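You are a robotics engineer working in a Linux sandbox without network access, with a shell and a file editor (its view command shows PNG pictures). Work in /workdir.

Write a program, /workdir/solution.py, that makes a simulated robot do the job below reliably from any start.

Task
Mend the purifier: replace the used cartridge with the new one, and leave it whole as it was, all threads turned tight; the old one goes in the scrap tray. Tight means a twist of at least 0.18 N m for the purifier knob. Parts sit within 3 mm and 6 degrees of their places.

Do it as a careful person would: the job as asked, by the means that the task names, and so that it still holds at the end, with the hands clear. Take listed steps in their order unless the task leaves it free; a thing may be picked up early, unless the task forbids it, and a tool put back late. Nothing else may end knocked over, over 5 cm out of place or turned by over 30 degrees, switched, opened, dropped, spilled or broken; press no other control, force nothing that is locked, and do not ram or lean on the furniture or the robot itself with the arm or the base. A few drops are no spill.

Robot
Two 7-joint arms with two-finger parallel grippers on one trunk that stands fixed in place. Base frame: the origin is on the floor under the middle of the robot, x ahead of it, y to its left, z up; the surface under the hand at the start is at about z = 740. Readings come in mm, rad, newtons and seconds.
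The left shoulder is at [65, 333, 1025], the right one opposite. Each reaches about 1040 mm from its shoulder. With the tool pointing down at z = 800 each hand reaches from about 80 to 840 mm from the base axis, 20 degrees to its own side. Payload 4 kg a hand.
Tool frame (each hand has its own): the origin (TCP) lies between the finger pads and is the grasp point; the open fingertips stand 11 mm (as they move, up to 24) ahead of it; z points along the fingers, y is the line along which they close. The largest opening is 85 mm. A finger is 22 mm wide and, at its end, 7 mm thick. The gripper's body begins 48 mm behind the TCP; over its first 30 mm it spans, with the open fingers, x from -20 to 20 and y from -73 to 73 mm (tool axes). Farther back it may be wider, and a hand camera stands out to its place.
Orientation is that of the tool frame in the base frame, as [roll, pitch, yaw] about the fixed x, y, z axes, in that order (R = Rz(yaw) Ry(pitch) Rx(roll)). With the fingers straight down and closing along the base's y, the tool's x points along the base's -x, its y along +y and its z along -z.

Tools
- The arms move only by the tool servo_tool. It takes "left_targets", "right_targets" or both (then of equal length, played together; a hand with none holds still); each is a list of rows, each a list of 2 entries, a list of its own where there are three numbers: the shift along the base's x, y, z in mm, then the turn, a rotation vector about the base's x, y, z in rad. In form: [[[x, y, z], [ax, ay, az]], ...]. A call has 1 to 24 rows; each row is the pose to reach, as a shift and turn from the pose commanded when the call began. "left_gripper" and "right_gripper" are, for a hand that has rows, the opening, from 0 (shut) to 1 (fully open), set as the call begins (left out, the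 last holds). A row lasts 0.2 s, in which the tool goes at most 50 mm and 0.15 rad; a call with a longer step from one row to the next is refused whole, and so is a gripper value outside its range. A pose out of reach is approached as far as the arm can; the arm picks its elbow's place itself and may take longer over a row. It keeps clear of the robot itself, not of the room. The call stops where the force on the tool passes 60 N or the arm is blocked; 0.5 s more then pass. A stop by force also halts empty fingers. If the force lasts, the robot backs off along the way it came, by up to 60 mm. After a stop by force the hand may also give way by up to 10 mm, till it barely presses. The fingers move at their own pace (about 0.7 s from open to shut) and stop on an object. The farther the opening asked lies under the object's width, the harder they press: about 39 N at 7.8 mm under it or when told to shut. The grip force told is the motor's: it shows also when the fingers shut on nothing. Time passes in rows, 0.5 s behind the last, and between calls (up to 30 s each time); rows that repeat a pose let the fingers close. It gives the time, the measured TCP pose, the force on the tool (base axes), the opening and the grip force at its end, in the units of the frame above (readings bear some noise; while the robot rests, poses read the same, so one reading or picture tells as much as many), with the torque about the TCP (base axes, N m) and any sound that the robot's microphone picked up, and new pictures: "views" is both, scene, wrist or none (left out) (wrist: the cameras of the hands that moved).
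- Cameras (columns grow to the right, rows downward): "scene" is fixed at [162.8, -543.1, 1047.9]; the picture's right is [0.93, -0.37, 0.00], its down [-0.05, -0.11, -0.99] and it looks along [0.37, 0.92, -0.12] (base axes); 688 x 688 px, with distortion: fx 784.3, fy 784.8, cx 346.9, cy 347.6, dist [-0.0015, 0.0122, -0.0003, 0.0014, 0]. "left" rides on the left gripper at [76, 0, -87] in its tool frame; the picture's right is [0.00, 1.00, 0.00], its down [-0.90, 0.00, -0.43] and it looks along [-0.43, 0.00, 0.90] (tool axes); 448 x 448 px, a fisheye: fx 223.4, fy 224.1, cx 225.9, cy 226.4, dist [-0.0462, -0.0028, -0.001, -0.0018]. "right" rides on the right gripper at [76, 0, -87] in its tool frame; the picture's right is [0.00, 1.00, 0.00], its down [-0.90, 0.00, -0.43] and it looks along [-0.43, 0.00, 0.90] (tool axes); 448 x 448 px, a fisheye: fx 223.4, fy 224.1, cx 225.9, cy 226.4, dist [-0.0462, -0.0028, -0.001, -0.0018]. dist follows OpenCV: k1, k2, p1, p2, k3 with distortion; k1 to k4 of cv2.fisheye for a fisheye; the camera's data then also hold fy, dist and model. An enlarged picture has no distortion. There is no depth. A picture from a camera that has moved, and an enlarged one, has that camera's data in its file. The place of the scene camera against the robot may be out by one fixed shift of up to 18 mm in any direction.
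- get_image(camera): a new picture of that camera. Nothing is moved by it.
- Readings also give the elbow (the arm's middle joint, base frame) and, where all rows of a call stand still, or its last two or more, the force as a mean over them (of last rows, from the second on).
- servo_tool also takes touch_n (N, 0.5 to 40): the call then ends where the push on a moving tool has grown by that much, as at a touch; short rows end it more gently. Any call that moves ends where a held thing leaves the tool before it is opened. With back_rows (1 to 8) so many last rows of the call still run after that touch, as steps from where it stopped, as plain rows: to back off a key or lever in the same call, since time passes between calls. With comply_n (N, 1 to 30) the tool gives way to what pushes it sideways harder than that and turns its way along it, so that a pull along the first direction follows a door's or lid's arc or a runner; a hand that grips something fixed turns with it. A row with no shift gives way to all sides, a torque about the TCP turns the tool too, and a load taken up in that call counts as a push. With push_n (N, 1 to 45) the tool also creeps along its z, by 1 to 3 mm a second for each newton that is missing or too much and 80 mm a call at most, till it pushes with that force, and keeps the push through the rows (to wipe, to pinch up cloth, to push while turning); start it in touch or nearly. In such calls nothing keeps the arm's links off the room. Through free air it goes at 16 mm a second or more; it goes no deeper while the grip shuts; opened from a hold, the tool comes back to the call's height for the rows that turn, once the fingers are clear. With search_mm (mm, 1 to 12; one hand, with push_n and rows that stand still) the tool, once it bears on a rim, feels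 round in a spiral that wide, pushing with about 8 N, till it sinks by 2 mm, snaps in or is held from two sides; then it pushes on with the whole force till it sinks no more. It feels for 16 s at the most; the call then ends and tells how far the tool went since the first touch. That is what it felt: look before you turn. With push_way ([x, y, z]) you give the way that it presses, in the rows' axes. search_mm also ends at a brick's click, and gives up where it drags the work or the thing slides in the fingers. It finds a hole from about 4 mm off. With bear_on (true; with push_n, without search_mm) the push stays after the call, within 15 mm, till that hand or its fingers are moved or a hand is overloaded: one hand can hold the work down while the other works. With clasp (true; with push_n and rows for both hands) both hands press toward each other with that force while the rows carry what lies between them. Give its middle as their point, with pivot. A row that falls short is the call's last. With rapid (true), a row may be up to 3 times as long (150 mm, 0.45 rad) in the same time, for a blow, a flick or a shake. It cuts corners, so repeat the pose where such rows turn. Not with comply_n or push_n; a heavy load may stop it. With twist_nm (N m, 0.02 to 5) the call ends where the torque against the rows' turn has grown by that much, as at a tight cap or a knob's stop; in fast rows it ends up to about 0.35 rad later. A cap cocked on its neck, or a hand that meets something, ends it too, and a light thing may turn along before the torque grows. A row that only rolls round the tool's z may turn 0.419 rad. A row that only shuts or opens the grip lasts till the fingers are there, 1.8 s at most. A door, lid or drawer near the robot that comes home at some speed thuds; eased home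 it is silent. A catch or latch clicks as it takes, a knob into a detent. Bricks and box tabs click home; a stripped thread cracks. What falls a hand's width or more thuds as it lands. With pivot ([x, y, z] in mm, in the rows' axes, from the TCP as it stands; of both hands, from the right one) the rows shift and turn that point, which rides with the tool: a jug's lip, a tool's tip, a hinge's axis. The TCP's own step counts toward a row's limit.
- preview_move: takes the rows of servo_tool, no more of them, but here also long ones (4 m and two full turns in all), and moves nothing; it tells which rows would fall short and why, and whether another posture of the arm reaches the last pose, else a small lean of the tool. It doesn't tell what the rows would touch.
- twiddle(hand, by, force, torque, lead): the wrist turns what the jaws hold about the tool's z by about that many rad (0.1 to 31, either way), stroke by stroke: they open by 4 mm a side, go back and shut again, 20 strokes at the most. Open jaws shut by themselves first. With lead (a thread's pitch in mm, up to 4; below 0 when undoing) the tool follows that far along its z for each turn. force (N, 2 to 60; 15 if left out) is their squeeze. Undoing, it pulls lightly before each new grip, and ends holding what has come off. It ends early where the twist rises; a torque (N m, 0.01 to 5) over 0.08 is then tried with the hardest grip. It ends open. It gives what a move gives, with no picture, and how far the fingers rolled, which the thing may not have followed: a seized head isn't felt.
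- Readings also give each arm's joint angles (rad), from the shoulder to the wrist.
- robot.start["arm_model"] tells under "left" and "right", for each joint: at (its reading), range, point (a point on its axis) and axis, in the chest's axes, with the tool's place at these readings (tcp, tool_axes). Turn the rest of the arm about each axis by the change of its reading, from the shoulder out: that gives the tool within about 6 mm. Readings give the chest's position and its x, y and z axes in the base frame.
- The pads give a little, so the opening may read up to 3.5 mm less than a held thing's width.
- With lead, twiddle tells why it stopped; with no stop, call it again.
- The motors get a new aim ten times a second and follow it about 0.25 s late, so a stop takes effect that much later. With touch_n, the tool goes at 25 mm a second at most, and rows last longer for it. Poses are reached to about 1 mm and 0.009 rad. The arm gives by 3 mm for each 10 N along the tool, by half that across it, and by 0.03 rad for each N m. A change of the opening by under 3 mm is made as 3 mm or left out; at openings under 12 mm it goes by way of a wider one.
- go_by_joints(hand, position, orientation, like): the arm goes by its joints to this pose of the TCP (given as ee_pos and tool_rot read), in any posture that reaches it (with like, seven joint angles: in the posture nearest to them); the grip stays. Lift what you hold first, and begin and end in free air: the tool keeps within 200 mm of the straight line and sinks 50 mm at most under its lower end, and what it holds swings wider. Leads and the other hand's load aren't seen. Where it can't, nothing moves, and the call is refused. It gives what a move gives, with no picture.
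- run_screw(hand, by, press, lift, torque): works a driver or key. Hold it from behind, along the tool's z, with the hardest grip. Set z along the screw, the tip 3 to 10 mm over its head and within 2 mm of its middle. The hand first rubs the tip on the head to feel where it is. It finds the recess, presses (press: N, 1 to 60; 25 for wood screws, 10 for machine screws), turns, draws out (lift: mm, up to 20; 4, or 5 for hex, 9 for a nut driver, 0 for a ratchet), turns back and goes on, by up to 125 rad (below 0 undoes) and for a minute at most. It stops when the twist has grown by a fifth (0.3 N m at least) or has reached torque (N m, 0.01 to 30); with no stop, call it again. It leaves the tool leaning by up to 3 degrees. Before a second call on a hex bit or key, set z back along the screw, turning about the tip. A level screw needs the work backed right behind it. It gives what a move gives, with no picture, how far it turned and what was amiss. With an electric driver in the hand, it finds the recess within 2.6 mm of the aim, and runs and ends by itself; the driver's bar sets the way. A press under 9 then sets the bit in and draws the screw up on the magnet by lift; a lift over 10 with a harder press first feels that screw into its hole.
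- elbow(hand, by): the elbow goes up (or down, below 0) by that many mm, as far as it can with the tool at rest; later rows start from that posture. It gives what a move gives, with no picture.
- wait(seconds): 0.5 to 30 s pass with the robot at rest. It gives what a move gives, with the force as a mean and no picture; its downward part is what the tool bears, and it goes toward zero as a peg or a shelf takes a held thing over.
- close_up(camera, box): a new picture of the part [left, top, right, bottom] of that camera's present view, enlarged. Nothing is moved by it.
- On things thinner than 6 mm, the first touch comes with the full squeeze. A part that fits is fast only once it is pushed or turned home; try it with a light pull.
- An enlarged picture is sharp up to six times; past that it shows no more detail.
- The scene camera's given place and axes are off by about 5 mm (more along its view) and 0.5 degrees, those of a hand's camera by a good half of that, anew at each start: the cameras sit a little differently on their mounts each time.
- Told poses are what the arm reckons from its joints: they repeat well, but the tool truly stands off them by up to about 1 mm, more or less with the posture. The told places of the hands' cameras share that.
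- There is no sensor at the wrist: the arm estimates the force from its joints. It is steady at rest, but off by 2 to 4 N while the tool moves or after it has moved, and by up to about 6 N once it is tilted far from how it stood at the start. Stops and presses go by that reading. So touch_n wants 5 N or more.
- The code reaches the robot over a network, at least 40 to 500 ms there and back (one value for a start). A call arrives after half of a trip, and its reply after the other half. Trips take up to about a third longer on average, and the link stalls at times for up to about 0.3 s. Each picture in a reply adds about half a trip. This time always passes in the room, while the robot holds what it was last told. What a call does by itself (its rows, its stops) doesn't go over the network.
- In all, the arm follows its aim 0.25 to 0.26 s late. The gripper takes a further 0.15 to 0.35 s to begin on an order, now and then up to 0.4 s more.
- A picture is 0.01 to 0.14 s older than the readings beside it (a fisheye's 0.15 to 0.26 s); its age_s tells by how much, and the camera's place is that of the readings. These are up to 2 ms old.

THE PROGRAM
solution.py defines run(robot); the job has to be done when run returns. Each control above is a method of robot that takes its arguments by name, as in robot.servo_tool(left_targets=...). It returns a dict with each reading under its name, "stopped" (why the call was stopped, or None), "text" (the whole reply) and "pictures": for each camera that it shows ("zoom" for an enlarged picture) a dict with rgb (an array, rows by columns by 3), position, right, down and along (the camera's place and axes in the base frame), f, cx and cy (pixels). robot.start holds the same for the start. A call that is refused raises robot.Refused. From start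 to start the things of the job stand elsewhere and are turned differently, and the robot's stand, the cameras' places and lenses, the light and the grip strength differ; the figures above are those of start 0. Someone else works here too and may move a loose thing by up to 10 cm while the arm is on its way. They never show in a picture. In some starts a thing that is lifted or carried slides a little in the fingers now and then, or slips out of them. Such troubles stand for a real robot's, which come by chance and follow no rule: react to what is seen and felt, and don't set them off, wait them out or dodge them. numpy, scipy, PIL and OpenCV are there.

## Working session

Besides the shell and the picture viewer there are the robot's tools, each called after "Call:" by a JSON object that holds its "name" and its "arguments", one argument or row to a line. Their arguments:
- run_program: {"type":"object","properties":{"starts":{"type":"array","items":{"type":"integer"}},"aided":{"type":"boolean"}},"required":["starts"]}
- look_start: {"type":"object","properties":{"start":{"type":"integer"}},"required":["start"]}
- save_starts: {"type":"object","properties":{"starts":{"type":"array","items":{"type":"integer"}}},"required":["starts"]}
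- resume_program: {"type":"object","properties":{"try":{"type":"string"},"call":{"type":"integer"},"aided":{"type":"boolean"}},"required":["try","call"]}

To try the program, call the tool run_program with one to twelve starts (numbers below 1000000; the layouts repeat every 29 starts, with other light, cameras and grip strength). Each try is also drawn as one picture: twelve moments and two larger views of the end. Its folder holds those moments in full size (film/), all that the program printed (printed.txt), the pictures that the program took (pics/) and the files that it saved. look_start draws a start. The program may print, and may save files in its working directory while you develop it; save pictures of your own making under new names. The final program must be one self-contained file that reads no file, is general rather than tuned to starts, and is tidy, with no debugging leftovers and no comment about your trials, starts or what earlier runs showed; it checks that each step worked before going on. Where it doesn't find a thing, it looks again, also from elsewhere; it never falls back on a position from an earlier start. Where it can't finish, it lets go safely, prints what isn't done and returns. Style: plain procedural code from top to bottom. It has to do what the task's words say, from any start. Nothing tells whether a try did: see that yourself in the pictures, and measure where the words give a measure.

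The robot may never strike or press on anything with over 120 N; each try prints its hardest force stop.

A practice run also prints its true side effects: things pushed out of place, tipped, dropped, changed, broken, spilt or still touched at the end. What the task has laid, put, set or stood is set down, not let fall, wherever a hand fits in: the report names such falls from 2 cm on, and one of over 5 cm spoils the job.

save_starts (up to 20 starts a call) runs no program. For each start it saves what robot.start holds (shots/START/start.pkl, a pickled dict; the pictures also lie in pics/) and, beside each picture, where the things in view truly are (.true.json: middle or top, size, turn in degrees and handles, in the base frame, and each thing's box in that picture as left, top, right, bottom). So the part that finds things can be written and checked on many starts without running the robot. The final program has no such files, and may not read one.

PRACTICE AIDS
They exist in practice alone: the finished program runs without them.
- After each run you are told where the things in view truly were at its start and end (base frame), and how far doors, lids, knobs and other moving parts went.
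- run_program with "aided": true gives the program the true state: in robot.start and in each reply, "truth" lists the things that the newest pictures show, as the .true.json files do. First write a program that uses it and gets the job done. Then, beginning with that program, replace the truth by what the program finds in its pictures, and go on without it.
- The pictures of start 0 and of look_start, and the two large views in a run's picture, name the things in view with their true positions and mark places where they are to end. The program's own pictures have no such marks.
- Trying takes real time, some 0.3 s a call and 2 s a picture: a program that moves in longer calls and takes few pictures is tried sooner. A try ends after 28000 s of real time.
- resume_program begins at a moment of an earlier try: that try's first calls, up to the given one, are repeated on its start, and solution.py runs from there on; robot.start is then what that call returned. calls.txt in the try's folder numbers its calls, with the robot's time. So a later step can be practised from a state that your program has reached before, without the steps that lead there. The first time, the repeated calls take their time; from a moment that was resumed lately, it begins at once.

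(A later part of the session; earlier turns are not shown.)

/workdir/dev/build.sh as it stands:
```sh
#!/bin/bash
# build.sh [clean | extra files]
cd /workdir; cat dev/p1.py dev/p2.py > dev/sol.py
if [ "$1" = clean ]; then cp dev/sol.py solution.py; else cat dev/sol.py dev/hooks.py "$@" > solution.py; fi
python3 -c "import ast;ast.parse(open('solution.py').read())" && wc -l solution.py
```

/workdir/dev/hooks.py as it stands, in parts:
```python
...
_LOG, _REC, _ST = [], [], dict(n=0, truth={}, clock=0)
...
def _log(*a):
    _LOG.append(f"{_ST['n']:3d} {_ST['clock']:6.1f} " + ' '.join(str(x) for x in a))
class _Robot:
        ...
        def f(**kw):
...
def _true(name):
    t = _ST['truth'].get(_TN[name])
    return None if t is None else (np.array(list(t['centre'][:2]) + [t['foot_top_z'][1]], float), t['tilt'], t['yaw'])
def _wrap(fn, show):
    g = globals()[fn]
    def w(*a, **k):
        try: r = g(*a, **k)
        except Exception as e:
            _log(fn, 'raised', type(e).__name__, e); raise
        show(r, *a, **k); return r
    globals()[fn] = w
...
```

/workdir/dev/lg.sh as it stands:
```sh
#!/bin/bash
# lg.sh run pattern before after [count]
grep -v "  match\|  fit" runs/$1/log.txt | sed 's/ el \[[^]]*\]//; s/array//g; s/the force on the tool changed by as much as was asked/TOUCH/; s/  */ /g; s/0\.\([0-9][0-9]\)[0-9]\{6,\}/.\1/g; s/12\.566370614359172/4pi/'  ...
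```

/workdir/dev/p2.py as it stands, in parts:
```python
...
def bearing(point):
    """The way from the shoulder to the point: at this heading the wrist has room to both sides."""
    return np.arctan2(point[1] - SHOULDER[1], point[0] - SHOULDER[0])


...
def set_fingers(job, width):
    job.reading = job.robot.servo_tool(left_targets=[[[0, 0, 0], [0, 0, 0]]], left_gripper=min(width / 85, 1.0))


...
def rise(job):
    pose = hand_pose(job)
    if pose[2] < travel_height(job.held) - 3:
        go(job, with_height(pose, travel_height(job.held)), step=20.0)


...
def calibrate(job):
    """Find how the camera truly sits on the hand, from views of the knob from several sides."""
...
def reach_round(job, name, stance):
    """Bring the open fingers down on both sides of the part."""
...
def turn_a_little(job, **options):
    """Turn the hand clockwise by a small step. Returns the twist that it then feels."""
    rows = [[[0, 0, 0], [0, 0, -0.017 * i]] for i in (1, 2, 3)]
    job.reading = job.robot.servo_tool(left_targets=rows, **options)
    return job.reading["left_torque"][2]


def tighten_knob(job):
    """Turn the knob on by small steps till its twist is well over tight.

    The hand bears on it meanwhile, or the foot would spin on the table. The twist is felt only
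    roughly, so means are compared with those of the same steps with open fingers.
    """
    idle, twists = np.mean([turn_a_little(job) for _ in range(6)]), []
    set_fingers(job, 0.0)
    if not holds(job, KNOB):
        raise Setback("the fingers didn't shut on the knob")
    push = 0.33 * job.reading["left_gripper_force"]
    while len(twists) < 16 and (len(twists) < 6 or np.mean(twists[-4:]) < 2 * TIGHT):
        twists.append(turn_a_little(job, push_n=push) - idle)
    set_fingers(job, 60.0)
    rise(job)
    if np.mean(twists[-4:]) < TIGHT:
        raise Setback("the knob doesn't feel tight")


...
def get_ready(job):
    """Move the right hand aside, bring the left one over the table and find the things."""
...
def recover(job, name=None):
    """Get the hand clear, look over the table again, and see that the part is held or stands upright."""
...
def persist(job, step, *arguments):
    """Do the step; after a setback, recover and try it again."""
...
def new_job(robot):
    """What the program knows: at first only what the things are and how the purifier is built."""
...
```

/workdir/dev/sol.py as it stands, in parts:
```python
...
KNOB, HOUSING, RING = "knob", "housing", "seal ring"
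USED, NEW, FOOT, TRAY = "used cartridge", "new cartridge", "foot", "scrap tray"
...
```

Call:
{"name": "run_program", "arguments": {
  "starts": [38,39,41,34,33,37],
  "aided": true
}}

```text
start 38: the program ran to its end; ended at 786 s after 283 calls; force stops 0; side effects: none; picture: runs/021_start38/film.png
truly, at the start (base frame, mm): purifier foot middle [470.0, 113.0, 808.0], turned -108.0 degrees; new cartridge middle [617.0, 217.0, 780.0], turned -111.0 degrees; purifier housing middle [458.0, 125.0, 813.0], turned -108.0 degrees; purifier knob middle [458.0, 125.0, 876.0], turned -108.0 degrees; scrap tray top [430.0, 354.0, 744.0], turned -64.0 degrees; water basin middle [447.0, -65.0, 760.0], turned -90.0 degrees; battery middle [557.0, -160.0, 765.0], turned -90.0 degrees; battery cover middle [492.0, -195.0, 755.0], turned -90.0 degrees; water pump middle [397.0, -195.0, 766.0], turned -90.0 degrees; noodle strainer middle [619.0, -65.0, 761.0], turned -90.0 degrees; battery middle [557.0, -230.0, 765.0], turned -90.0 degrees; scrap tray middle [430.0, 354.0, 755.0], turned -64.0 degrees; dipping cup middle [632.0, -168.0, 762.0], turned -90.0 degrees; pump spout middle [628.0, -237.0, 753.0], turned 80.0 degrees
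truly, at the end (base frame, mm): purifier foot middle [470.0, 112.0, 808.0], turned -108.0 degrees; purifier housing middle [459.0, 125.0, 813.0], turned -172.0 degrees; purifier knob middle [458.0, 125.0, 876.0], turned -96.0 degrees; used cartridge middle [430.0, 355.0, 784.0], turned -73.0 degrees; scrap tray top [430.0, 354.0, 744.0], turned -64.0 degrees; scrap tray middle [430.0, 354.0, 755.0], turned -64.0 degrees; water pump middle [397.0, -195.0, 766.0], turned -90.0 degrees; battery cover middle [492.0, -195.0, 755.0], turned -90.0 degrees; battery middle [557.0, -230.0, 765.0], turned -90.0 degrees; battery middle [557.0, -160.0, 765.0], turned -90.0 degrees; leaflet middle [761.0, 215.0, 873.0], turned -91.0 degrees; water basin middle [447.0, -65.0, 760.0], turned -90.0 degrees; pump spout middle [628.0, -237.0, 753.0], turned 80.0 degrees
Setback: the fingers met something over the new cartridge
Done: the new cartridge is in, the knob is tight and the used cartridge stands in the tray.

start 39: the program ran to its end; ended at 853 s after 306 calls; force stops 0; side effects: none; picture: runs/021_start39/film.png
truly, at the start (base frame, mm): purifier foot middle [602.0, 101.0, 808.0], turned -123.0 degrees; new cartridge middle [730.0, 190.0, 780.0], turned -108.0 degrees; purifier housing middle [593.0, 116.0, 813.0], turned -123.0 degrees; purifier knob middle [593.0, 116.0, 876.0], turned -123.0 degrees; scrap tray top [591.0, 372.0, 744.0], turned -82.0 degrees; water basin middle [547.0, -115.0, 760.0], turned -90.0 degrees; water pump middle [497.0, -245.0, 766.0], turned -90.0 degrees; scrap tray middle [591.0, 372.0, 755.0], turned -82.0 degrees; battery cover middle [592.0, -245.0, 755.0], turned -90.0 degrees; battery middle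 [657.0, -210.0, 765.0], turned -90.0 degrees
truly, at the end (base frame, mm): purifier foot middle [602.0, 101.0, 808.0], turned -123.0 degrees; purifier housing middle [594.0, 116.0, 813.0], turned -125.0 degrees; purifier knob middle [593.0, 116.0, 876.0], turned -47.0 degrees; used cartridge middle [592.0, 373.0, 784.0], turned -60.0 degrees; scrap tray top [592.0, 372.0, 744.0], turned -82.0 degrees; scrap tray middle [592.0, 372.0, 755.0], turned -82.0 degrees; water pump middle [497.0, -245.0, 766.0], turned -90.0 degrees; battery cover middle [592.0, -245.0, 755.0], turned -90.0 degrees; leaflet middle [913.0, 233.0, 873.0], turned -86.0 degrees; water basin middle [547.0, -115.0, 760.0], turned -90.0 degrees
Setback: the housing slipped out of the fingers
Setback: the new cartridge doesn't show between the fingers
Done: the new cartridge is in, the knob is tight and the used cartridge stands in the tray.

start 41: the program ran to its end; ended at 741 s after 259 calls; force stops 0; side effects: none; picture: runs/021_start41/film.png
truly, at the start (base frame, mm): purifier foot middle [578.0, 82.0, 808.0], turned -108.0 degrees; new cartridge middle [715.0, 279.0, 780.0], turned -98.0 degrees; purifier housing middle [566.0, 94.0, 813.0], turned -108.0 degrees; purifier knob middle [566.0, 94.0, 876.0], turned -108.0 degrees; scrap tray top [574.0, 281.0, 744.0], turned 141.0 degrees; scrap tray middle [574.0, 281.0, 755.0], turned 141.0 degrees; water basin middle [597.0, -115.0, 760.0], turned -90.0 degrees; water pump middle [547.0, -245.0, 766.0], turned -90.0 degrees
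truly, at the end (base frame, mm): purifier foot middle [578.0, 82.0, 808.0], turned -108.0 degrees; purifier housing middle [566.0, 94.0, 813.0], turned -107.0 degrees; purifier knob middle [566.0, 94.0, 876.0], turned -54.0 degrees; used cartridge middle [574.0, 282.0, 784.0], turned -80.0 degrees; scrap tray top [574.0, 281.0, 744.0], turned 141.0 degrees; scrap tray middle [574.0, 281.0, 755.0], turned 141.0 degrees; water pump middle [547.0, -245.0, 766.0], turned -90.0 degrees; battery cover middle [642.0, -245.0, 755.0], turned -90.0 degrees
Done: the new cartridge is in, the knob is tight and the used cartridge stands in the tray.

start 34: the program ran to its end; ended at 768 s after 285 calls; force stops 0; side effects: none; picture: runs/021_start34/film.png
truly, at the start (base frame, mm): purifier foot middle [507.0, 62.0, 808.0], turned -115.0 degrees; new cartridge middle [627.0, 209.0, 780.0], turned -83.0 degrees; purifier housing middle [496.0, 76.0, 813.0], turned -115.0 degrees; purifier knob middle [496.0, 76.0, 876.0], turned -115.0 degrees; scrap tray top [457.0, 274.0, 744.0], turned -51.0 degrees; water basin middle [547.0, -115.0, 760.0], turned -90.0 degrees; scrap tray middle [457.0, 274.0, 755.0], turned -51.0 degrees; water pump middle [497.0, -245.0, 766.0], turned -90.0 degrees; battery cover middle [592.0, -245.0, 755.0], turned -90.0 degrees; battery middle [657.0, -210.0, 765.0], turned -90.0 degrees; leaflet middle [803.0, 255.0, 873.0], turned -89.0 degrees; noodle strainer middle [719.0, -115.0, 761.0], turned -90.0 degrees; battery middle [657.0, -280.0, 765.0], turned -90.0 degrees; dipping cup middle [732.0, -218.0, 762.0], turned -90.0 degrees
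truly, at the end (base frame, mm): purifier foot middle [507.0, 62.0, 808.0], turned -115.0 degrees; purifier housing middle [496.0, 76.0, 813.0], turned -75.0 degrees; purifier knob middle [496.0, 76.0, 876.0], turned -31.0 degrees; used cartridge middle [458.0, 275.0, 784.0], turned -92.0 degrees; scrap tray top [457.0, 274.0, 744.0], turned -51.0 degrees; scrap tray middle [457.0, 274.0, 755.0], turned -51.0 degrees; water pump middle [497.0, -245.0, 766.0], turned -90.0 degrees; battery cover middle [592.0, -245.0, 755.0], turned -90.0 degrees; leaflet middle [803.0, 255.0, 873.0], turned -89.0 degrees; water basin middle [547.0, -115.0, 760.0], turned -90.0 degrees
Setback: the housing didn't come to rest where it should (5 mm off)
Done: the new cartridge is in, the knob is tight and the used cartridge stands in the tray.

start 33: the program ran to its end; ended at 725 s after 260 calls; force stops 0; side effects: none; picture: runs/021_start33/film.png
truly, at the start (base frame, mm): purifier foot middle [695.0, 92.0, 808.0], turned -95.0 degrees; new cartridge middle [696.0, 339.0, 780.0], turned -86.0 degrees; purifier housing middle [680.0, 102.0, 813.0], turned -95.0 degrees; purifier knob middle [680.0, 102.0, 876.0], turned -95.0 degrees; scrap tray top [545.0, 388.0, 744.0], turned -12.0 degrees; scrap tray middle [545.0, 388.0, 755.0], turned -12.0 degrees; water pump middle [497.0, -195.0, 766.0], turned -90.0 degrees; water basin middle [547.0, -65.0, 760.0], turned -90.0 degrees; battery cover middle [592.0, -195.0, 755.0], turned -90.0 degrees; battery middle [657.0, -160.0, 765.0], turned -90.0 degrees; battery middle [657.0, -230.0, 765.0], turned -90.0 degrees
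truly, at the end (base frame, mm): purifier foot middle [695.0, 92.0, 808.0], turned -95.0 degrees; purifier housing middle [680.0, 102.0, 813.0], turned -51.0 degrees; purifier knob middle [680.0, 102.0, 876.0], turned -53.0 degrees; used cartridge middle [547.0, 389.0, 784.0], turned -68.0 degrees; scrap tray top [545.0, 388.0, 744.0], turned -12.0 degrees; scrap tray middle [545.0, 388.0, 755.0], turned -12.0 degrees; water pump middle [497.0, -195.0, 766.0], turned -90.0 degrees; battery cover middle [592.0, -195.0, 755.0], turned -90.0 degrees
Done: the new cartridge is in, the knob is tight and the used cartridge stands in the tray.

start 37: the program ran to its end; ended at 738 s after 259 calls; force stops 0; side effects: none; picture: runs/021_start37/film.png
truly, at the start (base frame, mm): purifier foot middle [626.0, 101.0, 808.0], turned -123.0 degrees; new cartridge middle [699.0, 240.0, 780.0], turned -119.0 degrees; purifier housing middle [618.0, 116.0, 813.0], turned -123.0 degrees; purifier knob middle [618.0, 116.0, 876.0], turned -123.0 degrees; scrap tray top [573.0, 346.0, 744.0], turned 143.0 degrees; water basin middle [597.0, -115.0, 760.0], turned -90.0 degrees; water pump middle [547.0, -245.0, 766.0], turned -90.0 degrees; scrap tray middle [573.0, 346.0, 755.0], turned 143.0 degrees; battery cover middle [642.0, -245.0, 755.0], turned -90.0 degrees
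truly, at the end (base frame, mm): purifier foot middle [626.0, 101.0, 808.0], turned -123.0 degrees; purifier housing middle [617.0, 116.0, 813.0], turned -123.0 degrees; purifier knob middle [618.0, 116.0, 876.0], turned -81.0 degrees; used cartridge middle [573.0, 346.0, 784.0], turned -101.0 degrees; scrap tray top [573.0, 346.0, 744.0], turned 143.0 degrees; scrap tray middle [573.0, 346.0, 755.0], turned 143.0 degrees; water pump middle [547.0, -245.0, 766.0], turned -90.0 degrees; battery cover middle [642.0, -245.0, 755.0], turned -90.0 degrees
Done: the new cartridge is in, the knob is tight and the used cartridge stands in the tray.
```

```bash
cd /workdir; for s in 38 39 41 34 33 37; do echo "== $s"; grep "TIGHT rel" runs/021_start$s/log.txt | cut -c1-30 | tr '\n' ' '; echo; awk '/TIGHT rel/{n++} n==1' runs/021_start$s/log.txt | grep -o "push_n\|Tz [-0-9.]*" | tr '\n' ' ' | sed 's/push_n Tz /P/g; s/Tz //g'; echo; done; dev/lg.sh 021_start38 "raised" 12 14 1 230
```

```text
== 38
253  749.7 TIGHT rel 41.0 (arr 275  778.8 TIGHT rel 12.0 (arr 
0.09 0.01 0.0 0.03 0.02 0.02 0.02 P0.0 P0.03 P0.12 P0.19 P0.33 P0.38 P0.42 P0.16 P0.36 P0.57 P0.83 -0.08 0.06 -0.17 
== 39
281  819.4 TIGHT rel 92.0 (arr 298  843.9 TIGHT rel 76.0 (arr 
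-0.16 -0.21 -0.2 -0.15 -0.19 0.06 0.1 P0.14 P0.23 P0.19 P0.21 P0.24 P0.26 -0.2 -0.23 -0.07 
== 41
233  710.8 TIGHT rel 73.0 (arr 251  734.1 TIGHT rel 54.0 (arr 
-0.09 0.04 0.04 0.11 0.06 0.04 0.05 P0.09 P0.07 P0.24 P0.36 P0.41 P0.51 P0.6 0.1 0.07 0.07 
== 34
257  736.7 TIGHT rel 109.0 (ar 277  761.0 TIGHT rel 84.0 (arr 
-0.19 -0.34 -0.18 -0.3 -0.11 -0.2 -0.19 P-0.09 P-0.03 P0.07 P0.01 P-0.28 P-0.02 P0.31 P0.39 P0.38 -0.21 -0.13 -0.32 
== 33
232  695.3 TIGHT rel 67.0 (arr 252  718.9 TIGHT rel 42.0 (arr 
0.01 -0.01 -0.03 -0.04 -0.06 0.04 0.11 P0.24 P0.11 P0.13 P0.24 P0.3 P0.27 P0.31 P0.38 P0.51 -0.06 -0.1 -0.04 
== 37
232  708.5 TIGHT rel 64.0 (arr 251  731.8 TIGHT rel 42.0 (arr 
0.21 0.14 0.16 0.03 0.1 0.07 0.2 P0.3 P0.41 P0.35 P0.47 P0.37 P0.28 P0.71 P0.81 0.16 0.18 0.15 
125 400.0 servo 3 [354.4, 351.6, 925.1] [3.14, -0.002, 0.068] F [-2.1, 0.3, -1.7] Tz 0.09 w 64.0 0.1 j7 0.108 
127 400.0 LOCATE used cartridge [430.36 355.53 824. ] true (([430., 355., 824.]), 0, -73.0)
128 401.8 servo 2 [356.5, 351.7, 924.8] [3.14, 0.0, 0.068] F [-1.9, 0.3, -1.7] Tz 0.14 w 64.0 0.0 j7 0.108 
129 401.8 LOCATE scrap tray [431.49 355.69 770. ] true (([430., 354., 770.]), 0, -64.0)
129 401.8 BROUGHT used cartridge scrap tray {'used cartridge': (([430., 355., 824.]), 0, -73.0), 'foot': (([470., 113., 875.]), 0, -108.0)}
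129 401.8 STANCE new cartridge [618.15 221.15 820. ] [-0.9 0. ]
130 404.8 servo 10 [571.2, 279.9, 924.6] [3.14, 0.004, -0.902] F [-1.8, 0.1, 0.5] Tz -0.07 w 64.0 0.0 j7 0.894 
132 404.8 LOCATE new cartridge [616.38 217.08 820. ] true (([617., 217., 820.]), 0, -111.0)
133 406.9 servo 3 {'left_gripper': .77} [616.3, 217.2, 925.3] [-3.141, 0.0, -0.897] F [-2.0, 1.7, -1.1] Tz -0.05 w 66.8 0.0 j7 0.778 
134 408.2 servo 3 [616.7, 216.9, 849.9] [-3.141, 0.0, -0.898] F [-2.2, 1.0, -1.0] Tz 0.04 w 66.8 0.0 j7 0.785 
135 410.0 servo 9 {'touch_n': 7.0} [616.6, 217.3, 836.8] [3.14, 0.0, -0.898] F [-1.4, 2.5, -0.6] Tz 0.06 w 67.2 0.6 j7 0.801 ['stopped in row 6 (left hand): TOUCH']
136 411.2 servo 6 {'touch_n': 7.0} [616.8, 217.2, 836.8] [-3.141, 0.0, -0.898] F [-0.4, 2.4, -0.9] Tz 0.03 w 66.8 0.1 j7 0.799 ['stopped in row 3 (left hand): TOUCH']
136 411.2 bring raised Setback the fingers met something over the new cartridge
137 412.5 servo 1 {'left_gripper': 1.0} [616.7, 217.1, 836.9] [-3.141, 0.0, -0.898] F [-0.5, 2.1, -1.7] Tz 0.04 w 84.8 0.0 j7 0.799 
138 414.4 servo 6 [616.1, 217.0, 925.0] [-3.141, 0.0, -0.898] F [-1.7, 0.8, -1.2] Tz -0.2 w 84.8 0.0 j7 0.778 
139 417.1 servo 10 [414.8, 250.1, 1060.1] [-3.14, -0.005, -0.005] F [-1.1, 2.0, -0.5] Tz -0.04 w 84.8 0.1 j7 -0.164 
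141 419.2 servo 6 [575.6, 250.0, 1059.8] [-3.14, 0.002, 0.0] F [-0.7, 0.4, -0.4] Tz 0.08 w 84.8 0.0 j7 -0.01 
143 421.5 servo 6 [574.7, 79.8, 1060.3] [3.14, -0.002, 0.0] F [-2.5, 0.8, -0.2] Tz -0.01 w 84.8 0.1 j7 -0.333 
145 423.5 servo 5 [415.1, 80.9, 1060.1] [3.141, 0.0, 0.002] F [-0.7, 0.4, -0.8] Tz -0.1 w 84.8 0.0 j7 -0.508 
146 423.5 SURVEY {'foot': ([459.73, 126.6 , 762. ]), 'new cartridge': ([587.35, 210.61, 820. ]), 'scrap tray': ([433.15, 352.19, 770. ]), 'knob': ([577.84, 433.81, 764. ]), 'housing': ([594.78, 318.75, 842. ]), 'seal ring': ([532.
146 423.5 STANCE new cartridge [587.35 210.61 820. ] [0.77 0. ]
147 426.4 servo 8 [532.8, 157.3, 924.6] [-3.136, 0.002, 0.766] F [-1.2, 0.7, -1.4] Tz 0.06 w 84.8 0.1 j7 -0.862 
149 426.4 LOCATE new cartridge [587.13 210.23 820. ] true (([587., 210., 820.]), 0, -111.0)
149 426.4 STANCE new cartridge [587.13 210.23 820. ] [0.87 0. ]
150 428.3 servo 2 [538.1, 152.0, 924.8] [3.14, 0.002, 0.87] F [-1.1, 0.5, -0.5] Tz 0.15 w 84.8 0.1 j7 -0.956 
152 428.3 LOCATE new cartridge [587.1 210.22 820. ] true (([587., 210., 820.]), 0, -111.0)
153 430.5 servo 3 {'left_gripper': .77} [587.4, 210.4, 925.2] [3.14, -0.002, 0.869] F [-2.3, 0.7, -0.3] Tz 0.01 w 66.0 0.0 j7 -0.822 
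```

```bash
cd /workdir && dev/lg.sh 021_start34 "raised" 12 22 1 200; echo; dev/lg.sh 021_start39 "raised" 5 3 5 200;  grep "LYING\|TOP\|TIPPED\|PARK" runs/021_start39/log.txt | cut -c1-250
```

```text
192 477.7 servo 9 [617.5, -4.4, 990.3] [3.14, 0.002, -1.15] F [2.0, -0.7, 0.0] Tz -0.26 w 57.6 38.1 j7 0.572 
192 477.7 STANCE housing [495.28 75.53 864. ] [-0.54 -0.01]
193 479.8 servo 7 [429.2, 115.1, 991.7] [3.14, 0.014, -0.536] F [3.3, -1.5, 0.0] Tz -0.21 w 57.6 38.6 j7 -0.007 
195 479.8 LOCATE foot [496.49 75.1 762. ] true (([507., 62., 875.]), 0, -115.0)
196 481.5 servo 3 [497.4, 74.6, 990.6] [-3.136, 0.009, -0.537] F [1.1, 0.2, -0.2] Tz -0.14 w 57.6 39.1 j7 -0.016 
197 481.5 HOLD housing [-0.93 0.03 -7.31] -0.009
198 482.9 servo 2 [497.3, 75.0, 990.6] [3.138, 0.008, -0.545] F [1.2, 1.2, -0.5] Tz -0.14 w 57.6 38.0 j7 -0.002 
199 483.9 servo 2 [497.5, 75.1, 976.4] [3.138, 0.009, -0.536] F [1.4, -1.4, 0.0] Tz -0.31 w 57.6 38.4 j7 -0.009 
200 484.9 servo 2 [497.1, 74.2, 976.1] [-3.136, 0.009, -0.536] F [1.0, -1.1, 0.1] Tz -0.2 w 57.6 38.8 j7 -0.019 
201 490.4 servo 24 {'touch_n': 7.0} [496.8, 74.8, 865.2] [3.138, 0.009, -0.545] F [0.3, -0.5, 1.8] Tz -0.19 w 56.7 37.1 j7 0.003 
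202 491.4 servo 2 {'touch_n': 7.0} [497.0, 74.7, 861.3] [3.14, 0.009, -0.536] F [-0.2, -0.3, 3.0] Tz -0.15 w 56.7 36.8 j7 -0.005 
203 492.8 servo 11 {'touch_n': 7.0} [496.8, 74.6, 861.2] [-3.14, 0.007, -0.537] F [1.1, -1.2, 1.8] Tz -0.2 w 56.7 37.1 j7 -0.007 ['stopped in row 4 (left hand): TOUCH']
203 492.8 bring raised Setback the housing didn't come to rest where it should (5 mm off)
204 495.0 servo 8 [497.2, 74.8, 990.6] [-3.14, 0.007, -0.537] F [0.6, 1.0, -1.3] Tz -0.24 w 56.7 37.2 j7 -0.003 
205 497.0 servo 7 [415.1, 250.6, 1060.5] [3.141, 0.004, 0.002] F [1.5, -2.0, -0.4] Tz -0.29 w 56.7 36.5 j7 -0.197 
207 498.8 servo 5 [575.6, 249.3, 1059.0] [-3.141, -0.002, -0.002] F [0.3, -0.9, -0.9] Tz -0.21 w 56.7 36.0 j7 -0.101 
209 500.8 servo 6 [574.5, 79.6, 1060.5] [3.14, 0.0, -0.002] F [-0.4, 0.3, -0.6] Tz -0.28 w 56.7 36.8 j7 -0.412 
211 502.6 servo 5 [414.6, 80.7, 1060.2] [3.14, -0.002, -0.002] F [0.4, 0.9, 0.3] Tz -0.44 w 56.7 36.7 j7 -0.586 
212 502.6 SURVEY {'foot': ([496.17, 78.57, 762. ]), 'scrap tray': ([458.32, 273.11, 770. ]), 'knob': ([599.31, 355.39, 764. ]), 'used cartridge': ([460.84, 272.29, 824. ])} front 351.0 wall 490.0 spou
212 502.6 STANCE housing [496.17 78.57 864. ] [ 0.07 -0.01]
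213 504.3 servo 3 [420.0, 74.0, 990.8] [-3.135, 0.008, 0.065] F [0.0, -0.9, -1.4] Tz -0.18 w 56.7 36.4 j7 -0.635 
215 504.3 LOCATE foot [496.18 75.27 762. ] true (([507., 62., 875.]), 0, -115.0)
216 506.0 servo 3 [496.8, 75.2, 991.0] [3.14, 0.012, 0.071] F [0.8, 0.8, -2.5] Tz -0.27 w 56.7 36.8 j7 -0.536 
217 506.0 HOLD housing [-1.52 0.4 -2.18] -0.013
218 507.5 servo 2 [497.8, 74.7, 990.7] [3.14, 0.012, 0.071] F [0.7, 1.2, -1.0] Tz -0.31 w 56.7 36.7 j7 -0.536 
219 508.5 servo 2 [497.6, 76.5, 981.3] [3.14, 0.012, 0.063] F [1.2, -1.8, -2.3] Tz -0.16 w 56.7 36.4 j7 -0.524 
220 509.5 servo 2 [497.6, 76.5, 981.3] [3.14, 0.012, 0.063] F [1.2, -1.8, -2.3] Tz -0.16 w 56.7 36.6 j7 -0.524 
221 514.9 servo 24 {'touch_n': 7.0} [497.5, 75.2, 869.5] [3.14, 0.014, 0.072] F [-1.5, -0.2, -0.2] Tz -0.14 w 56.7 36.6 j7 -0.518 
222 515.9 servo 2 {'touch_n': 7.0} [497.3, 75.6, 866.7] [-3.138, 0.011, 0.067] F [0.3, -0.4, 0.3] Tz -0.25 w 56.7 36.6 j7 -0.518 
223 518.1 servo 11 {'touch_n': 7.0} [497.2, 75.7, 861.3] [-3.14, 0.009, 0.067] F [0.3, 0.2, 0.6] Tz -0.2 w 56.7 36.5 j7 -0.517 ['stopped in row 8 (left hand): TOUCH']
224 519.5 servo 7 {'touch_n': 7.0} [497.1, 75.8, 861.3] [-3.14, 0.011, 0.067] F [0.5, 0.1, 0.6] Tz -0.17 w 56.7 37.0 j7 -0.517 ['stopped in row 4 (left hand): TOUCH']
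225 520.8 servo 1 {'left_gripper': .91} [497.2, 75.7, 861.2] [-3.14, 0.011, 0.067] F [0.8, -0.1, 0.3] Tz -0.21 w 78.3 0.0 j7 -0.517 
226 522.4 servo 5 [497.4, 75.9, 925.3] [3.136, 0.016, 0.066] F [1.2, 0.1, 0.0] Tz -0.22 w 78.3 0.0 j7 -0.52 
226 522.4 STANCE housing [496.18 75.27 864. ] [0.16 0. ]
227 523.6 servo 3 [421.3, 62.8, 924.7] [-3.14, 0.0, 0.161] F [1.2, 0.6, 1.7] Tz -0.04 w 78.3 0.0 j7 -0.733 

 63 326.0 servo 2 [592.7, 116.2, 893.6] [-3.138, 0.004, -0.391] F [-0.9, 0.6, 1.0] Tz -0.33 w 80.0 0.1 j7 -0.021 
 64 328.6 servo 9 {'touch_n': 7.0} [593.3, 115.5, 856.6] [3.134, -0.003, -0.391] F [0.5, -0.8, -0.2] Tz -0.21 w 80.0 0.1 j7 -0.017 
 65 328.6 HOLD housing [-0.1 -0.58 -7.6 ] -0.003
 66 331.4 servo 1 {'left_gripper': 0.0} [593.3, 115.3, 856.8] [3.136, -0.004, -0.391] F [0.5, -0.9, -0.1] Tz -0.24 w 56.8 27.1 j7 -0.017 
 67 333.6 servo 8 [592.8, 115.5, 966.6] [-3.138, -0.004, -0.391] F [-0.6, 0.2, -0.2] Tz -0.25 w 3.2 0.1 j7 -0.017 ['stopped in row 6 (left hand): the held thing left the tool']
 67 333.6 go raised Setback the housing slipped out of the fingers
 67 333.6 bring raised Setback the housing slipped out of the fingers
 68 335.6 servo 1 {'left_gripper': 1.0} [592.8, 115.4, 966.8] [-3.138, -0.006, -0.391] F [-0.8, 0.4, 0.3] Tz -0.23 w 85.1 0.0 j7 -0.017 
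 69 338.0 servo 8 [414.8, 250.3, 1060.2] [-3.14, 0.002, 0.0] F [0.0, -2.6, -0.6] Tz -0.01 w 85.1 0.1 j7 -0.215 
 71 340.4 servo 6 [575.3, 250.0, 1059.2] [3.14, 0.0, 0.0] F [-0.2, -0.7, -0.6] Tz -0.09 w 85.1 0.1 j7 -0.131 
--
 76 345.2 SURVEY {'foot': ([593.23, 115.9 , 762. ]), 'new cartridge': ([728.9 , 190.33, 820. ]), 'scrap tray': ([592.29, 367.43, 770. ]), 'knob': ([462.08, 76.18, 764. ]), 'housing': ([613.76, 124.69,
 76 345.2 STANCE housing [613.76 124.69 842. ] [0.04 0. ]
 77 348.4 servo 6 [538.9, 122.2, 924.7] [-3.138, 0.005, 0.04] F [0.1, -0.5, -0.9] Tz -0.27 w 85.1 0.1 j7 -0.433 
 79 350.1 servo 2 [516.3, 125.1, 925.1] [3.142, -0.004, 0.04] F [1.0, -1.0, -1.3] Tz -0.15 w 85.1 0.2 j7 -0.447 
 82 352.3 servo 2 [502.5, 127.2, 925.3] [3.142, -0.003, 0.038] F [1.7, -1.4, -0.4] Tz -0.07 w 85.1 0.1 j7 -0.456 
 83 352.3 locate raised Setback the housing doesn't show where it was
 83 352.3 STANCE housing [593.23 115.9 864. ] [-1.09 0. ]
 84 356.1 servo 12 [558.6, 183.3, 924.8] [3.14, 0.004, -1.091] F [-1.9, -2.2, -0.6] Tz 0.0 w 85.1 0.0 j7 0.682 
 86 356.1 LOCATE housing [593. 115.06 864. ] true (([594., 117., 872.]), 2, -124.0)
--
158 463.6 servo 11 [695.0, 242.5, 925.0] [3.14, -0.151, -1.016] F [-2.2, 0.2, -0.9] Tz 0.05 w 64.0 0.1 j7 0.86 
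160 463.6 LOCATE new cartridge [730.05 189.83 820. ] true (([730., 190., 820.]), 0, -108.0)
161 466.1 servo 3 {'left_gripper': .77} [730.6, 189.5, 924.8] [-3.141, -0.148, -1.005] F [-0.5, -0.1, 0.3] Tz 0.18 w 67.2 0.0 j7 0.785 
162 467.6 servo 3 [729.9, 190.3, 850.1] [-3.141, -0.149, -1.016] F [-0.6, 0.5, 0.5] Tz -0.14 w 67.2 0.2 j7 0.799 
163 470.2 servo 9 {'touch_n': 7.0} [730.0, 190.0, 813.0] [-3.141, -0.148, -1.014] F [-0.8, -1.4, 2.2] Tz -0.04 w 67.2 0.0 j7 0.801 
164 470.2 see_between_fingers raised Setback the new cartridge doesn't show between the fingers
164 470.2 bring raised Setback the new cartridge doesn't show between the fingers
165 472.6 servo 1 {'left_gripper': 1.0} [730.2, 189.3, 813.8] [3.136, -0.152, -1.009] F [-0.7, -0.4, 0.6] Tz 0.08 w 85.1 0.1 j7 0.798 
166 474.8 servo 7 [729.7, 189.1, 924.9] [-3.135, -0.153, -1.011] F [-0.1, 0.0, -0.2] Tz -0.1 w 85.1 0.0 j7 0.789 
167 478.4 servo 14 [415.6, 346.0, 1059.6] [3.135, -0.002, 0.403] F [0.2, -0.7, 0.1] Tz -0.13 w 85.1 0.0 j7 -0.335 
 43  293.6 PARK knob [456.    73.   765.5   -0.59   0.  ]
 95  370.4 PARK housing [504.   229.   834.    -0.23   0.01]
118  403.0 PARK seal ring [420.   163.   764.5   -0.25  -0.  ]
```

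```bash
cd /workdir && grep -A0 "^164\|^17[0-9]" runs/021_start39/log.txt | grep -v servo | cut -c1-420 | head -12; cat > dev/x5.py <<'EOF'

def _yaw(job, tag):
    job.robot.get_image(camera='left'); k = _true(KNOB); f = _true(FOOT); h = _true(HOUSING)
    _log('X', tag, 'rel', k and f and (k[2] - f[2] + 180) % 360 - 180, 'foot', f, 'knob', k)
def _run(robot):
    job = new_job(robot); get_ready(job); calibrate(job); job.done.add((KNOB, FOOT))
    reach_round(job, KNOB, [bearing(job.places[FOOT]) + 1.2, 0.0])
    set_fingers(job, 0)
    push = 0.33 * job.reading["left_gripper_force"]
    for i in range(44):
        turn_a_little(job, push_n=push if i < 24 else 30)
        if i % 4 == 3: _yaw(job, i)
    set_fingers(job, 60); _yaw(job, 'end'); rise(job)
EOF
dev/build.sh dev/x5.py
```

```text
164  470.2   fit new cartridge held [-4.82 -2.85 13.49  0.09] share 0.16 at [730.96 193.85 805.95] err (array([-44.04, -61.15, -14.05]), 0)
164  470.2 see_between_fingers raised Setback the new cartridge doesn't show between the fingers
164  470.2 bring raised Setback the new cartridge doesn't show between the fingers
--
174  485.8   match 4 not table table 5895 -> [591.21 118.91] 1.05
174  485.8   match 4 dark ground 5899 -> [770.69 255.67] 1.01
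174  485.8   match 4 red not red 5899 -> [591.78 373.59] 1.03
174  485.8   match 4 dark ground 5904 -> [460.18  80.89] 1.04
174  485.8   match 4 white ground 5911 -> [504.11 229.6 ] 1.05
174  485.8   match 4 blue ground 5907 -> [422.11 165.67] 1.05
174  485.8   match 4 tan ground 5900 -> [591.72 372.79] 1.03
174  485.8 SURVEY {'foot': array([591.21, 118.91, 762.  ]), 'new cartridge': array([770.69, 255.67, 820.  ]), 'scrap tray': array([591.78, 373.59, 770.  ]), 'knob': array([460.18,  80.89, 764.  ]), 'housing': array([504.11, 229.6 , 842.  ]), 'seal ring': array([422.11, 165.67, 756.  ]), 'used cartridge': array([591.72, 372.79, 824.  ])} front 348.0 wall 496.0 spout 328 true {'foot': (array([602., 101., 875.]), 0, -12
1105 solution.py
```

Call:
{"name": "run_program", "arguments": {
  "starts": [41,44],
  "aided": true
}}

```text
start 41: the program ran to its end; ended at 112 s after 94 calls; force stops 0; side effects: none; picture: runs/022_start41/film.png
truly, at the start (base frame, mm): purifier foot middle [578.0, 82.0, 808.0], turned -108.0 degrees; new cartridge middle [715.0, 279.0, 780.0], turned -98.0 degrees; purifier housing middle [566.0, 94.0, 813.0], turned -108.0 degrees; purifier knob middle [566.0, 94.0, 876.0], turned -108.0 degrees; scrap tray top [574.0, 281.0, 744.0], turned 141.0 degrees; scrap tray middle [574.0, 281.0, 755.0], turned 141.0 degrees; water basin middle [597.0, -115.0, 760.0], turned -90.0 degrees; water pump middle [547.0, -245.0, 766.0], turned -90.0 degrees
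truly, at the end (base frame, mm): purifier foot middle [578.0, 82.0, 808.0], turned -109.0 degrees; new cartridge middle [715.0, 279.0, 780.0], turned -98.0 degrees; purifier housing middle [566.0, 94.0, 813.0], turned -109.0 degrees; purifier knob middle [566.0, 94.0, 876.0], turned -133.0 degrees; scrap tray top [574.0, 281.0, 744.0], turned 141.0 degrees; water basin middle [597.0, -115.0, 760.0], turned -90.0 degrees; scrap tray middle [574.0, 281.0, 755.0], turned 141.0 degrees; noodle strainer middle [769.0, -115.0, 761.0], turned -90.0 degrees; battery middle [707.0, -210.0, 765.0], turned -90.0 degrees; water pump middle [547.0, -245.0, 766.0], turned -90.0 degrees; battery cover middle [642.0, -245.0, 755.0], turned -90.0 degrees; dipping cup middle [782.0, -218.0, 762.0], turned -90.0 degrees; leaflet middle [954.0, 184.0, 873.0], turned -92.0 degrees; battery middle [707.0, -280.0, 765.0], turned -90.0 degrees

start 44: the program ran to its end; ended at 129 s after 94 calls; force stops 0; side effects: none; picture: runs/022_start44/film.png
truly, at the start (base frame, mm): purifier foot middle [432.0, 84.0, 808.0], turned -127.0 degrees; new cartridge middle [613.0, 226.0, 780.0], turned -88.0 degrees; purifier housing middle [425.0, 100.0, 813.0], turned -127.0 degrees; purifier knob middle [424.0, 100.0, 876.0], turned -127.0 degrees; scrap tray top [454.0, 340.0, 744.0], turned -77.0 degrees; scrap tray middle [454.0, 340.0, 755.0], turned -77.0 degrees; water basin middle [497.0, -115.0, 760.0], turned -90.0 degrees; leaflet middle [800.0, 243.0, 873.0], turned -94.0 degrees; water pump middle [447.0, -245.0, 766.0], turned -90.0 degrees
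truly, at the end (base frame, mm): purifier foot middle [433.0, 82.0, 808.0], turned -133.0 degrees; new cartridge middle [613.0, 226.0, 780.0], turned -88.0 degrees; purifier housing middle [427.0, 99.0, 813.0], turned -134.0 degrees; purifier knob middle [427.0, 99.0, 876.0], turned -166.0 degrees; scrap tray top [454.0, 340.0, 744.0], turned -77.0 degrees; water basin middle [497.0, -115.0, 760.0], turned -90.0 degrees; scrap tray middle [454.0, 340.0, 755.0], turned -77.0 degrees; noodle strainer middle [669.0, -115.0, 761.0], turned -90.0 degrees; water pump middle [447.0, -245.0, 766.0], turned -90.0 degrees; battery middle [607.0, -210.0, 765.0], turned -90.0 degrees; battery cover middle [542.0, -245.0, 755.0], turned -90.0 degrees; leaflet middle [800.0, 243.0, 873.0], turned -94.0 degrees; battery middle [607.0, -280.0, 765.0], turned -90.0 degrees; dipping cup middle [682.0, -218.0, 762.0], turned -90.0 degrees
```

```bash
cd /workdir && for s in 41 44; do grep "push_n\| X " runs/022_start$s/log.txt | sed 's/.*Tz \([-0-9.]*\) w \([0-9.]*\).*el \[[^]]*\]/\1(\2)/; s/.* X \([0-9a-z]*\) rel \([-0-9.]*\) foot.*), 0, \([-0-9.]*\)) knob.*/ => step \1 rel \2 foot \3;/' | tr '\n' ' ' | tr ';' '\n'; done
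```

```text
0.23(36.6)  0.27(36.6)  0.26(36.6)  0.49(36.6)   => step 3 rel -11.0 foot -108.0
 0.27(36.6)  0.36(36.6)  0.34(36.6)  0.39(36.3)   => step 7 rel -15.0 foot -108.0
 0.3(36.3)  0.17(35.9)  0.22(35.5)  0.36(35.5)   => step 11 rel -18.0 foot -108.0
 0.62(35.5)  0.53(35.5)  0.62(35.9)  0.45(36.3)   => step 15 rel -23.0 foot -108.0
 0.58(36.3)  0.68(36.6)  0.31(36.6)  0.57(36.6)   => step 19 rel -24.0 foot -108.0
 0.36(36.6)  0.16(36.3)  0.43(35.9)  0.46(35.5)   => step 23 rel -24.0 foot -108.0
 0.92(35.5)  0.69(35.9)  0.75(36.3)  0.65(36.6)   => step 27 rel -25.0 foot -108.0
 0.64(36.6)  0.73(36.6)  0.61(36.6)  0.4(36.3)   => step 31 rel -25.0 foot -108.0
 0.4(36.3)  0.35(35.9)  0.6(35.5)  0.66(35.9)   => step 35 rel -25.0 foot -108.0
 0.68(35.9)  0.65(36.3)  0.67(36.3)  0.44(35.9)   => step 39 rel -25.0 foot -108.0
 0.55(35.1)  0.62(35.1)  0.51(34.8)  0.69(34.4)   => step 43 rel -24.0 foot -109.0
  => step end rel -24.0 foot -109.0
 0.37(36.0)  0.35(36.0)  0.37(36.0)  0.51(36.0)   => step 3 rel -11.0 foot -127.0
 0.6(36.0)  0.49(36.0)  0.4(36.0)  0.68(36.0)   => step 7 rel -22.0 foot -127.0
 0.58(36.0)  0.5(36.0)  0.94(36.0)  0.85(36.0)   => step 11 rel -29.0 foot -129.0
 0.68(36.4)  0.92(36.7)  0.62(36.7)  0.76(36.7)   => step 15 rel -30.0 foot -129.0
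 0.68(36.7)  0.59(36.4)  0.79(36.4)  0.62(36.0)   => step 19 rel -30.0 foot -129.0
 0.97(35.6)  1.15(35.6)  0.83(36.0)  1.21(36.0)   => step 23 rel -30.0 foot -133.0
 1.18(36.4)  1.33(36.4)  1.07(36.7)  1.15(36.7)   => step 27 rel -31.0 foot -133.0
 0.77(36.7)  0.92(36.4)  0.63(36.4)  0.5(36.0)   => step 31 rel -32.0 foot -133.0
 1.38(35.6)  1.29(35.6)  1.31(36.0)  0.97(36.4)   => step 35 rel -32.0 foot -133.0
 1.07(36.7)  0.81(36.7)  0.93(36.7)  0.8(36.7)   => step 39 rel -33.0 foot -133.0
 0.84(36.4)  0.6(36.0)  0.93(36.0)  0.82(35.6)   => step 43 rel -33.0 foot -133.0
  => step end rel -33.0 foot -133.0
 
```

```bash
cd /workdir && sed -i 's/while len(twists) < 16 and (len(twists) < 6 or/while len(twists) < 18 and (len(twists) < 9 or/' dev/p2.py && for s in 38 39; do grep "MOUNT\|BROUGHT\|SURVEY" runs/018_start$s/log.txt | sed 's/array//g; s/  */ /g' | cut -c1-200 | head -9; dev/lg.sh 018_start$s "slipped" 3 1 1 200; done; sed -n '134,138p' runs/018_start38/calls.txt | cut -c1-200
```

```text
 10 18.1 SURVEY {'foot': ([463.95, 133.65, 762. ]), 'new cartridge': ([618.08, 221.22, 820. ]), 'scrap tray': ([433.94, 355.57, 770. ])} front 312.0 wall 547.0 spout 344 true {'foot': (([470., 113., 8
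 27 40.0 MOUNT [1.9 2.35 1.18] [4.89 3.6 3.48] [457.69 125.34 878. ] miss 0.20
 57 306.7 BROUGHT knob None {'knob': (([595., 319., 764.]), 0, 41.0), 'foot': (([470., 113., 875.]), 0, -108.0)}
 80 338.9 BROUGHT housing None {'housing': (([597., 52., 842.]), 0, -114.0), 'foot': (([470., 113., 875.]), 0, -108.0)}
103 369.3 BROUGHT seal ring None {'seal ring': (([589., 416., 756.]), 0, -42.0), 'foot': (([470., 113., 875.]), 0, -108.0)}
127 401.0 BROUGHT used cartridge scrap tray {'used cartridge': (([432., 355., 824.]), 0, -72.0), 'foot': (([470., 113., 875.]), 0, -108.0)}
146 425.0 SURVEY {'foot': ([459.94, 125.65, 762. ]), 'scrap tray': ([433.47, 352.14, 770. ]), 'knob': ([595.33, 316.23, 764. ]), 'housing': ([595.82, 55.03, 842. ]), 'seal ring': ([590.58, 415.1 , 756
164 442.3 SURVEY {'foot': ([458.24, 129.21, 762. ]), 'scrap tray': ([432.79, 356.58, 770. ]), 'knob': ([594.57, 320.53, 764. ]), 'housing': ([582.83, 86.75, 842. ]), 'seal ring': ([589.61, 416.24, 756
182 459.4 SURVEY {'foot': ([461. , 126.92, 762. ]), 'scrap tray': ([432.36, 357.26, 770. ]), 'knob': ([597.35, 317.72, 764. ]), 'housing': ([595.1 , 57.69, 842. ]), 'seal ring': ([591.09, 415.18, 756.
134 409.3 HOLD new cartridge [ 1.33 0.48 -6.89] 0.303
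135 411.9 servo 1 {'left_gripper': 0.0} [617.2, 217.5, 813.2] [3.133, -0.3, 0.107] F [-2.9, 1.2, -0.6] Tz -0.03 w 44.0 43.4 j7 -0.084 
136 413.5 servo 9 [617.1, 217.4, 906.8] [-3.133, -0.3, 0.1] F [-0.7, 0.6, -0.4] Tz 0.02 w 14.8 1.3 j7 -0.134 ['stopped in row 5 (left hand): the held thing left the tool']
136 413.5 bring raised Setback the new cartridge slipped out of the fingers
137 415.4 servo 1 {'left_gripper': 1.0} [616.9, 217.3, 907.0] [-3.131, -0.3, 0.1] F [-0.8, 0.5, -0.3] Tz 0.02 w 85.2 0.1 j7 -0.134 
 10 20.2 SURVEY {'foot': ([590.21, 122.08, 762. ]), 'new cartridge': ([733.15, 189.92, 820. ]), 'scrap tray': ([594.66, 371.79, 770. ])} front 345.0 wall 499.0 spout 322 true {'foot': (([602., 101., 8
 27 44.5 MOUNT [0.35 0.34 8.12] [ 6.47 -2.77 2.07] [593.09 116.05 878. ] miss 0.19
 58 318.6 BROUGHT knob None {'knob': (([451., 115., 764.]), 0, -62.0), 'foot': (([602., 101., 875.]), 0, -123.0)}
 81 352.4 BROUGHT housing None {'housing': (([508., 232., 842.]), 0, -114.0), 'foot': (([602., 101., 875.]), 0, -123.0)}
104 385.5 BROUGHT seal ring None {'seal ring': (([485., 22., 756.]), 0, -137.0), 'foot': (([602., 101., 875.]), 0, -123.0)}
129 423.8 BROUGHT used cartridge scrap tray {'used cartridge': (([593., 374., 824.]), 0, -97.0), 'foot': (([602., 101., 875.]), 0, -123.0)}
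159 471.3 BROUGHT new cartridge foot {'new cartridge': (([594., 116., 842.]), 0, -49.0), 'foot': (([602., 101., 875.]), 0, -123.0)}
176 500.2 SURVEY {'foot': ([594.18, 116.73, 762. ]), 'scrap tray': ([593.54, 371.15, 770. ]), 'knob': ([457.32, 118.2 , 764. ]), 'housing': ([509.67, 231.91, 842. ]), 'seal ring': ([426.59, 57.27, 756
201 536.6 BROUGHT seal ring foot {'seal ring': (([594., 116., 858.]), 0, -88.0), 'foot': (([602., 101., 875.]), 0, -123.0)}
208 546.0 HOLD housing [-0.09 -0.32 -7.24] -0.010
209 548.9 servo 1 {'left_gripper': 0.0} [507.2, 231.9, 834.5] [3.136, -0.002, -0.224] F [0.1, -0.8, 1.8] Tz -0.04 w 56.8 26.5 j7 -0.012 
210 551.6 servo 9 [506.9, 231.8, 990.8] [-3.138, -0.005, -0.225] F [0.4, -1.2, 0.7] Tz -0.1 w 46.4 0.0 j7 -0.01 ['heard: thud', 'stopped in row 9 (left hand): the held thing left the tool']
210 551.6 bring raised Setback the housing slipped out of the fingers
211 554.0 servo 1 {'left_gripper': 1.0} [506.9, 231.9, 991.0] [-3.138, -0.005, -0.225] F [0.2, -1.1, 0.4] Tz -0.11 w 85.1 0.0 j7 -0.01 
134 409.4 s close_up
135 411.9 s servo_tool
136 413.5 s servo_tool
137 415.4 s servo_tool
138 416.5 s servo_tool
```

```bash
cd /workdir && cat >> dev/hooks.py <<'EOF'
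_JOBS = {}
def _snap(r, job, *a, **k):
    _JOBS[_ST['n']] = _pk.dumps({k: v for k, v in vars(job).items() if k not in ('robot', 'reading', 'lens', 'free')})
_wrap('bring', _snap); _wrap('calibrate', _snap); _wrap('note_held', _snap)
_STEPS = [(KNOB, None), (HOUSING, None), (RING, None), (USED, TRAY), (NEW, FOOT), (RING, FOOT), (HOUSING, FOOT), (KNOB, FOOT), (USED, TRAY)]
def _restore(robot, state):
    robot.start = dict(robot.start, pictures=robot.get_image(camera='left')['pictures'])
    job = new_job(robot); job.reading = robot.wait(seconds=0.5); vars(job).update(state)
    return job
_run1 = run
def run(robot):
    _run1(robot); _pk.dump(_JOBS, open('jobs.pkl', 'wb'))
EOF
cat > dev/x6.py <<'EOF'

def _P(x, y, z): return np.array([x, y, z], float)
def _run(robot):
    if robot.start['left_ee_pos'][0] > 600:
        name = NEW; st = dict(mount=np.array([1.9, 2.35, 1.18, .00489, .0036, .00348]), built=[], held=NEW,
            places={FOOT: _P(458, 125, 762), TRAY: _P(431, 355, 770), USED: _P(432, 355, 824), KNOB: _P(595, 319, 764), HOUSING: _P(597, 52, 842), RING: _P(589, 416, 756)})
    else:
        name = HOUSING; st = dict(mount=np.array([0.35, 0.34, 8.12, .00647, -.00277, .00207]), built=[NEW, RING], held=HOUSING,
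            places={FOOT: _P(593, 116, 762), TRAY: _P(592, 372, 770), USED: _P(593, 374, 824), KNOB: _P(451, 115, 764)})
    job = _restore(robot, st); job.surveys = 1
    try: recover(job, name)
    except Setback as e: print('Setback', e)
    persist(job, bring, name, FOOT)
EOF
dev/build.sh dev/x6.py
```

```text
1117 solution.py
```

Call:
{"name": "resume_program", "arguments": {
  "try": "018_start38",
  "call": 136,
  "aided": true
}}

```text
start 38: the program ran to its end; ended at 453 s after 27 calls; force stops 0; side effects: wp foot is still touched; picture: runs/023_start38/film.png
truly, at the start (base frame, mm): purifier foot middle [470.0, 113.0, 808.0], turned -108.0 degrees; new cartridge middle [617.0, 217.0, 780.0], turned -111.0 degrees; purifier housing middle [458.0, 125.0, 813.0], turned -108.0 degrees; purifier knob middle [458.0, 125.0, 876.0], turned -108.0 degrees; scrap tray top [430.0, 354.0, 744.0], turned -64.0 degrees; water basin middle [447.0, -65.0, 760.0], turned -90.0 degrees; battery middle [557.0, -160.0, 765.0], turned -90.0 degrees; battery cover middle [492.0, -195.0, 755.0], turned -90.0 degrees; water pump middle [397.0, -195.0, 766.0], turned -90.0 degrees; noodle strainer middle [619.0, -65.0, 761.0], turned -90.0 degrees; battery middle [557.0, -230.0, 765.0], turned -90.0 degrees; scrap tray middle [430.0, 354.0, 755.0], turned -64.0 degrees; dipping cup middle [632.0, -168.0, 762.0], turned -90.0 degrees; pump spout middle [628.0, -237.0, 753.0], turned 80.0 degrees
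truly, at the end (base frame, mm): purifier foot middle [470.0, 113.0, 808.0], turned -108.0 degrees; new cartridge middle [594.0, 171.0, 762.0], turned -22.0 degrees; seal ring middle [589.0, 416.0, 748.0], turned -42.0 degrees; purifier housing middle [597.0, 52.0, 791.0], turned -114.0 degrees; purifier knob middle [595.0, 319.0, 752.0], turned 41.0 degrees; used cartridge middle [432.0, 355.0, 784.0], turned -72.0 degrees; scrap tray top [430.0, 354.0, 744.0], turned -64.0 degrees; leaflet middle [761.0, 215.0, 873.0], turned -91.0 degrees; noodle strainer middle [619.0, -65.0, 761.0], turned -90.0 degrees; water basin middle [447.0, -65.0, 760.0], turned -90.0 degrees; scrap tray middle [430.0, 354.0, 755.0], turned -64.0 degrees; battery middle [557.0, -160.0, 765.0], turned -90.0 degrees; dipping cup middle [632.0, -168.0, 762.0], turned -90.0 degrees; battery cover middle [492.0, -195.0, 755.0], turned -90.0 degrees; water pump middle [397.0, -195.0, 766.0], turned -90.0 degrees; battery middle [557.0, -230.0, 765.0], turned -90.0 degrees
Setback the fingers met something over the new cartridge
py", line 1117, in _run
    persist(job, bring, name, FOOT)
    ~~~~~~~^^^^^^^^^^^^^^^^^^^^^^^^
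  File "solution.py", line 983, in persist
    return step(job, *arguments)
  File "solution.py", line 1059, in w
    try: r = g(*a, **k)
             ~^^^^^^^^^
  File "solution.py", line 1059, in w
    try: r = g(*a, **k)
             ~^^^^^^^^^
  File "solution.py", line 843, in bring
    pick_up(job, name)
    ~~~~~~~^^^^^^^^^^^
  File "solution.py", line 716, in pick_up
    reach_round(job, name, choose_stance(job, place_of(job, name), name))
                                              ~~~~~~~~^^^^^^^^^^^
  File "solution.py", line 472, in place_of
    return at_height(job.places[FOOT], TABLE + PARTS[name].seat) if name in job.built else job.places[name]
                                                                                           ~~~~~~~~~~^^^^^^
KeyError: 'new cartridge'
```

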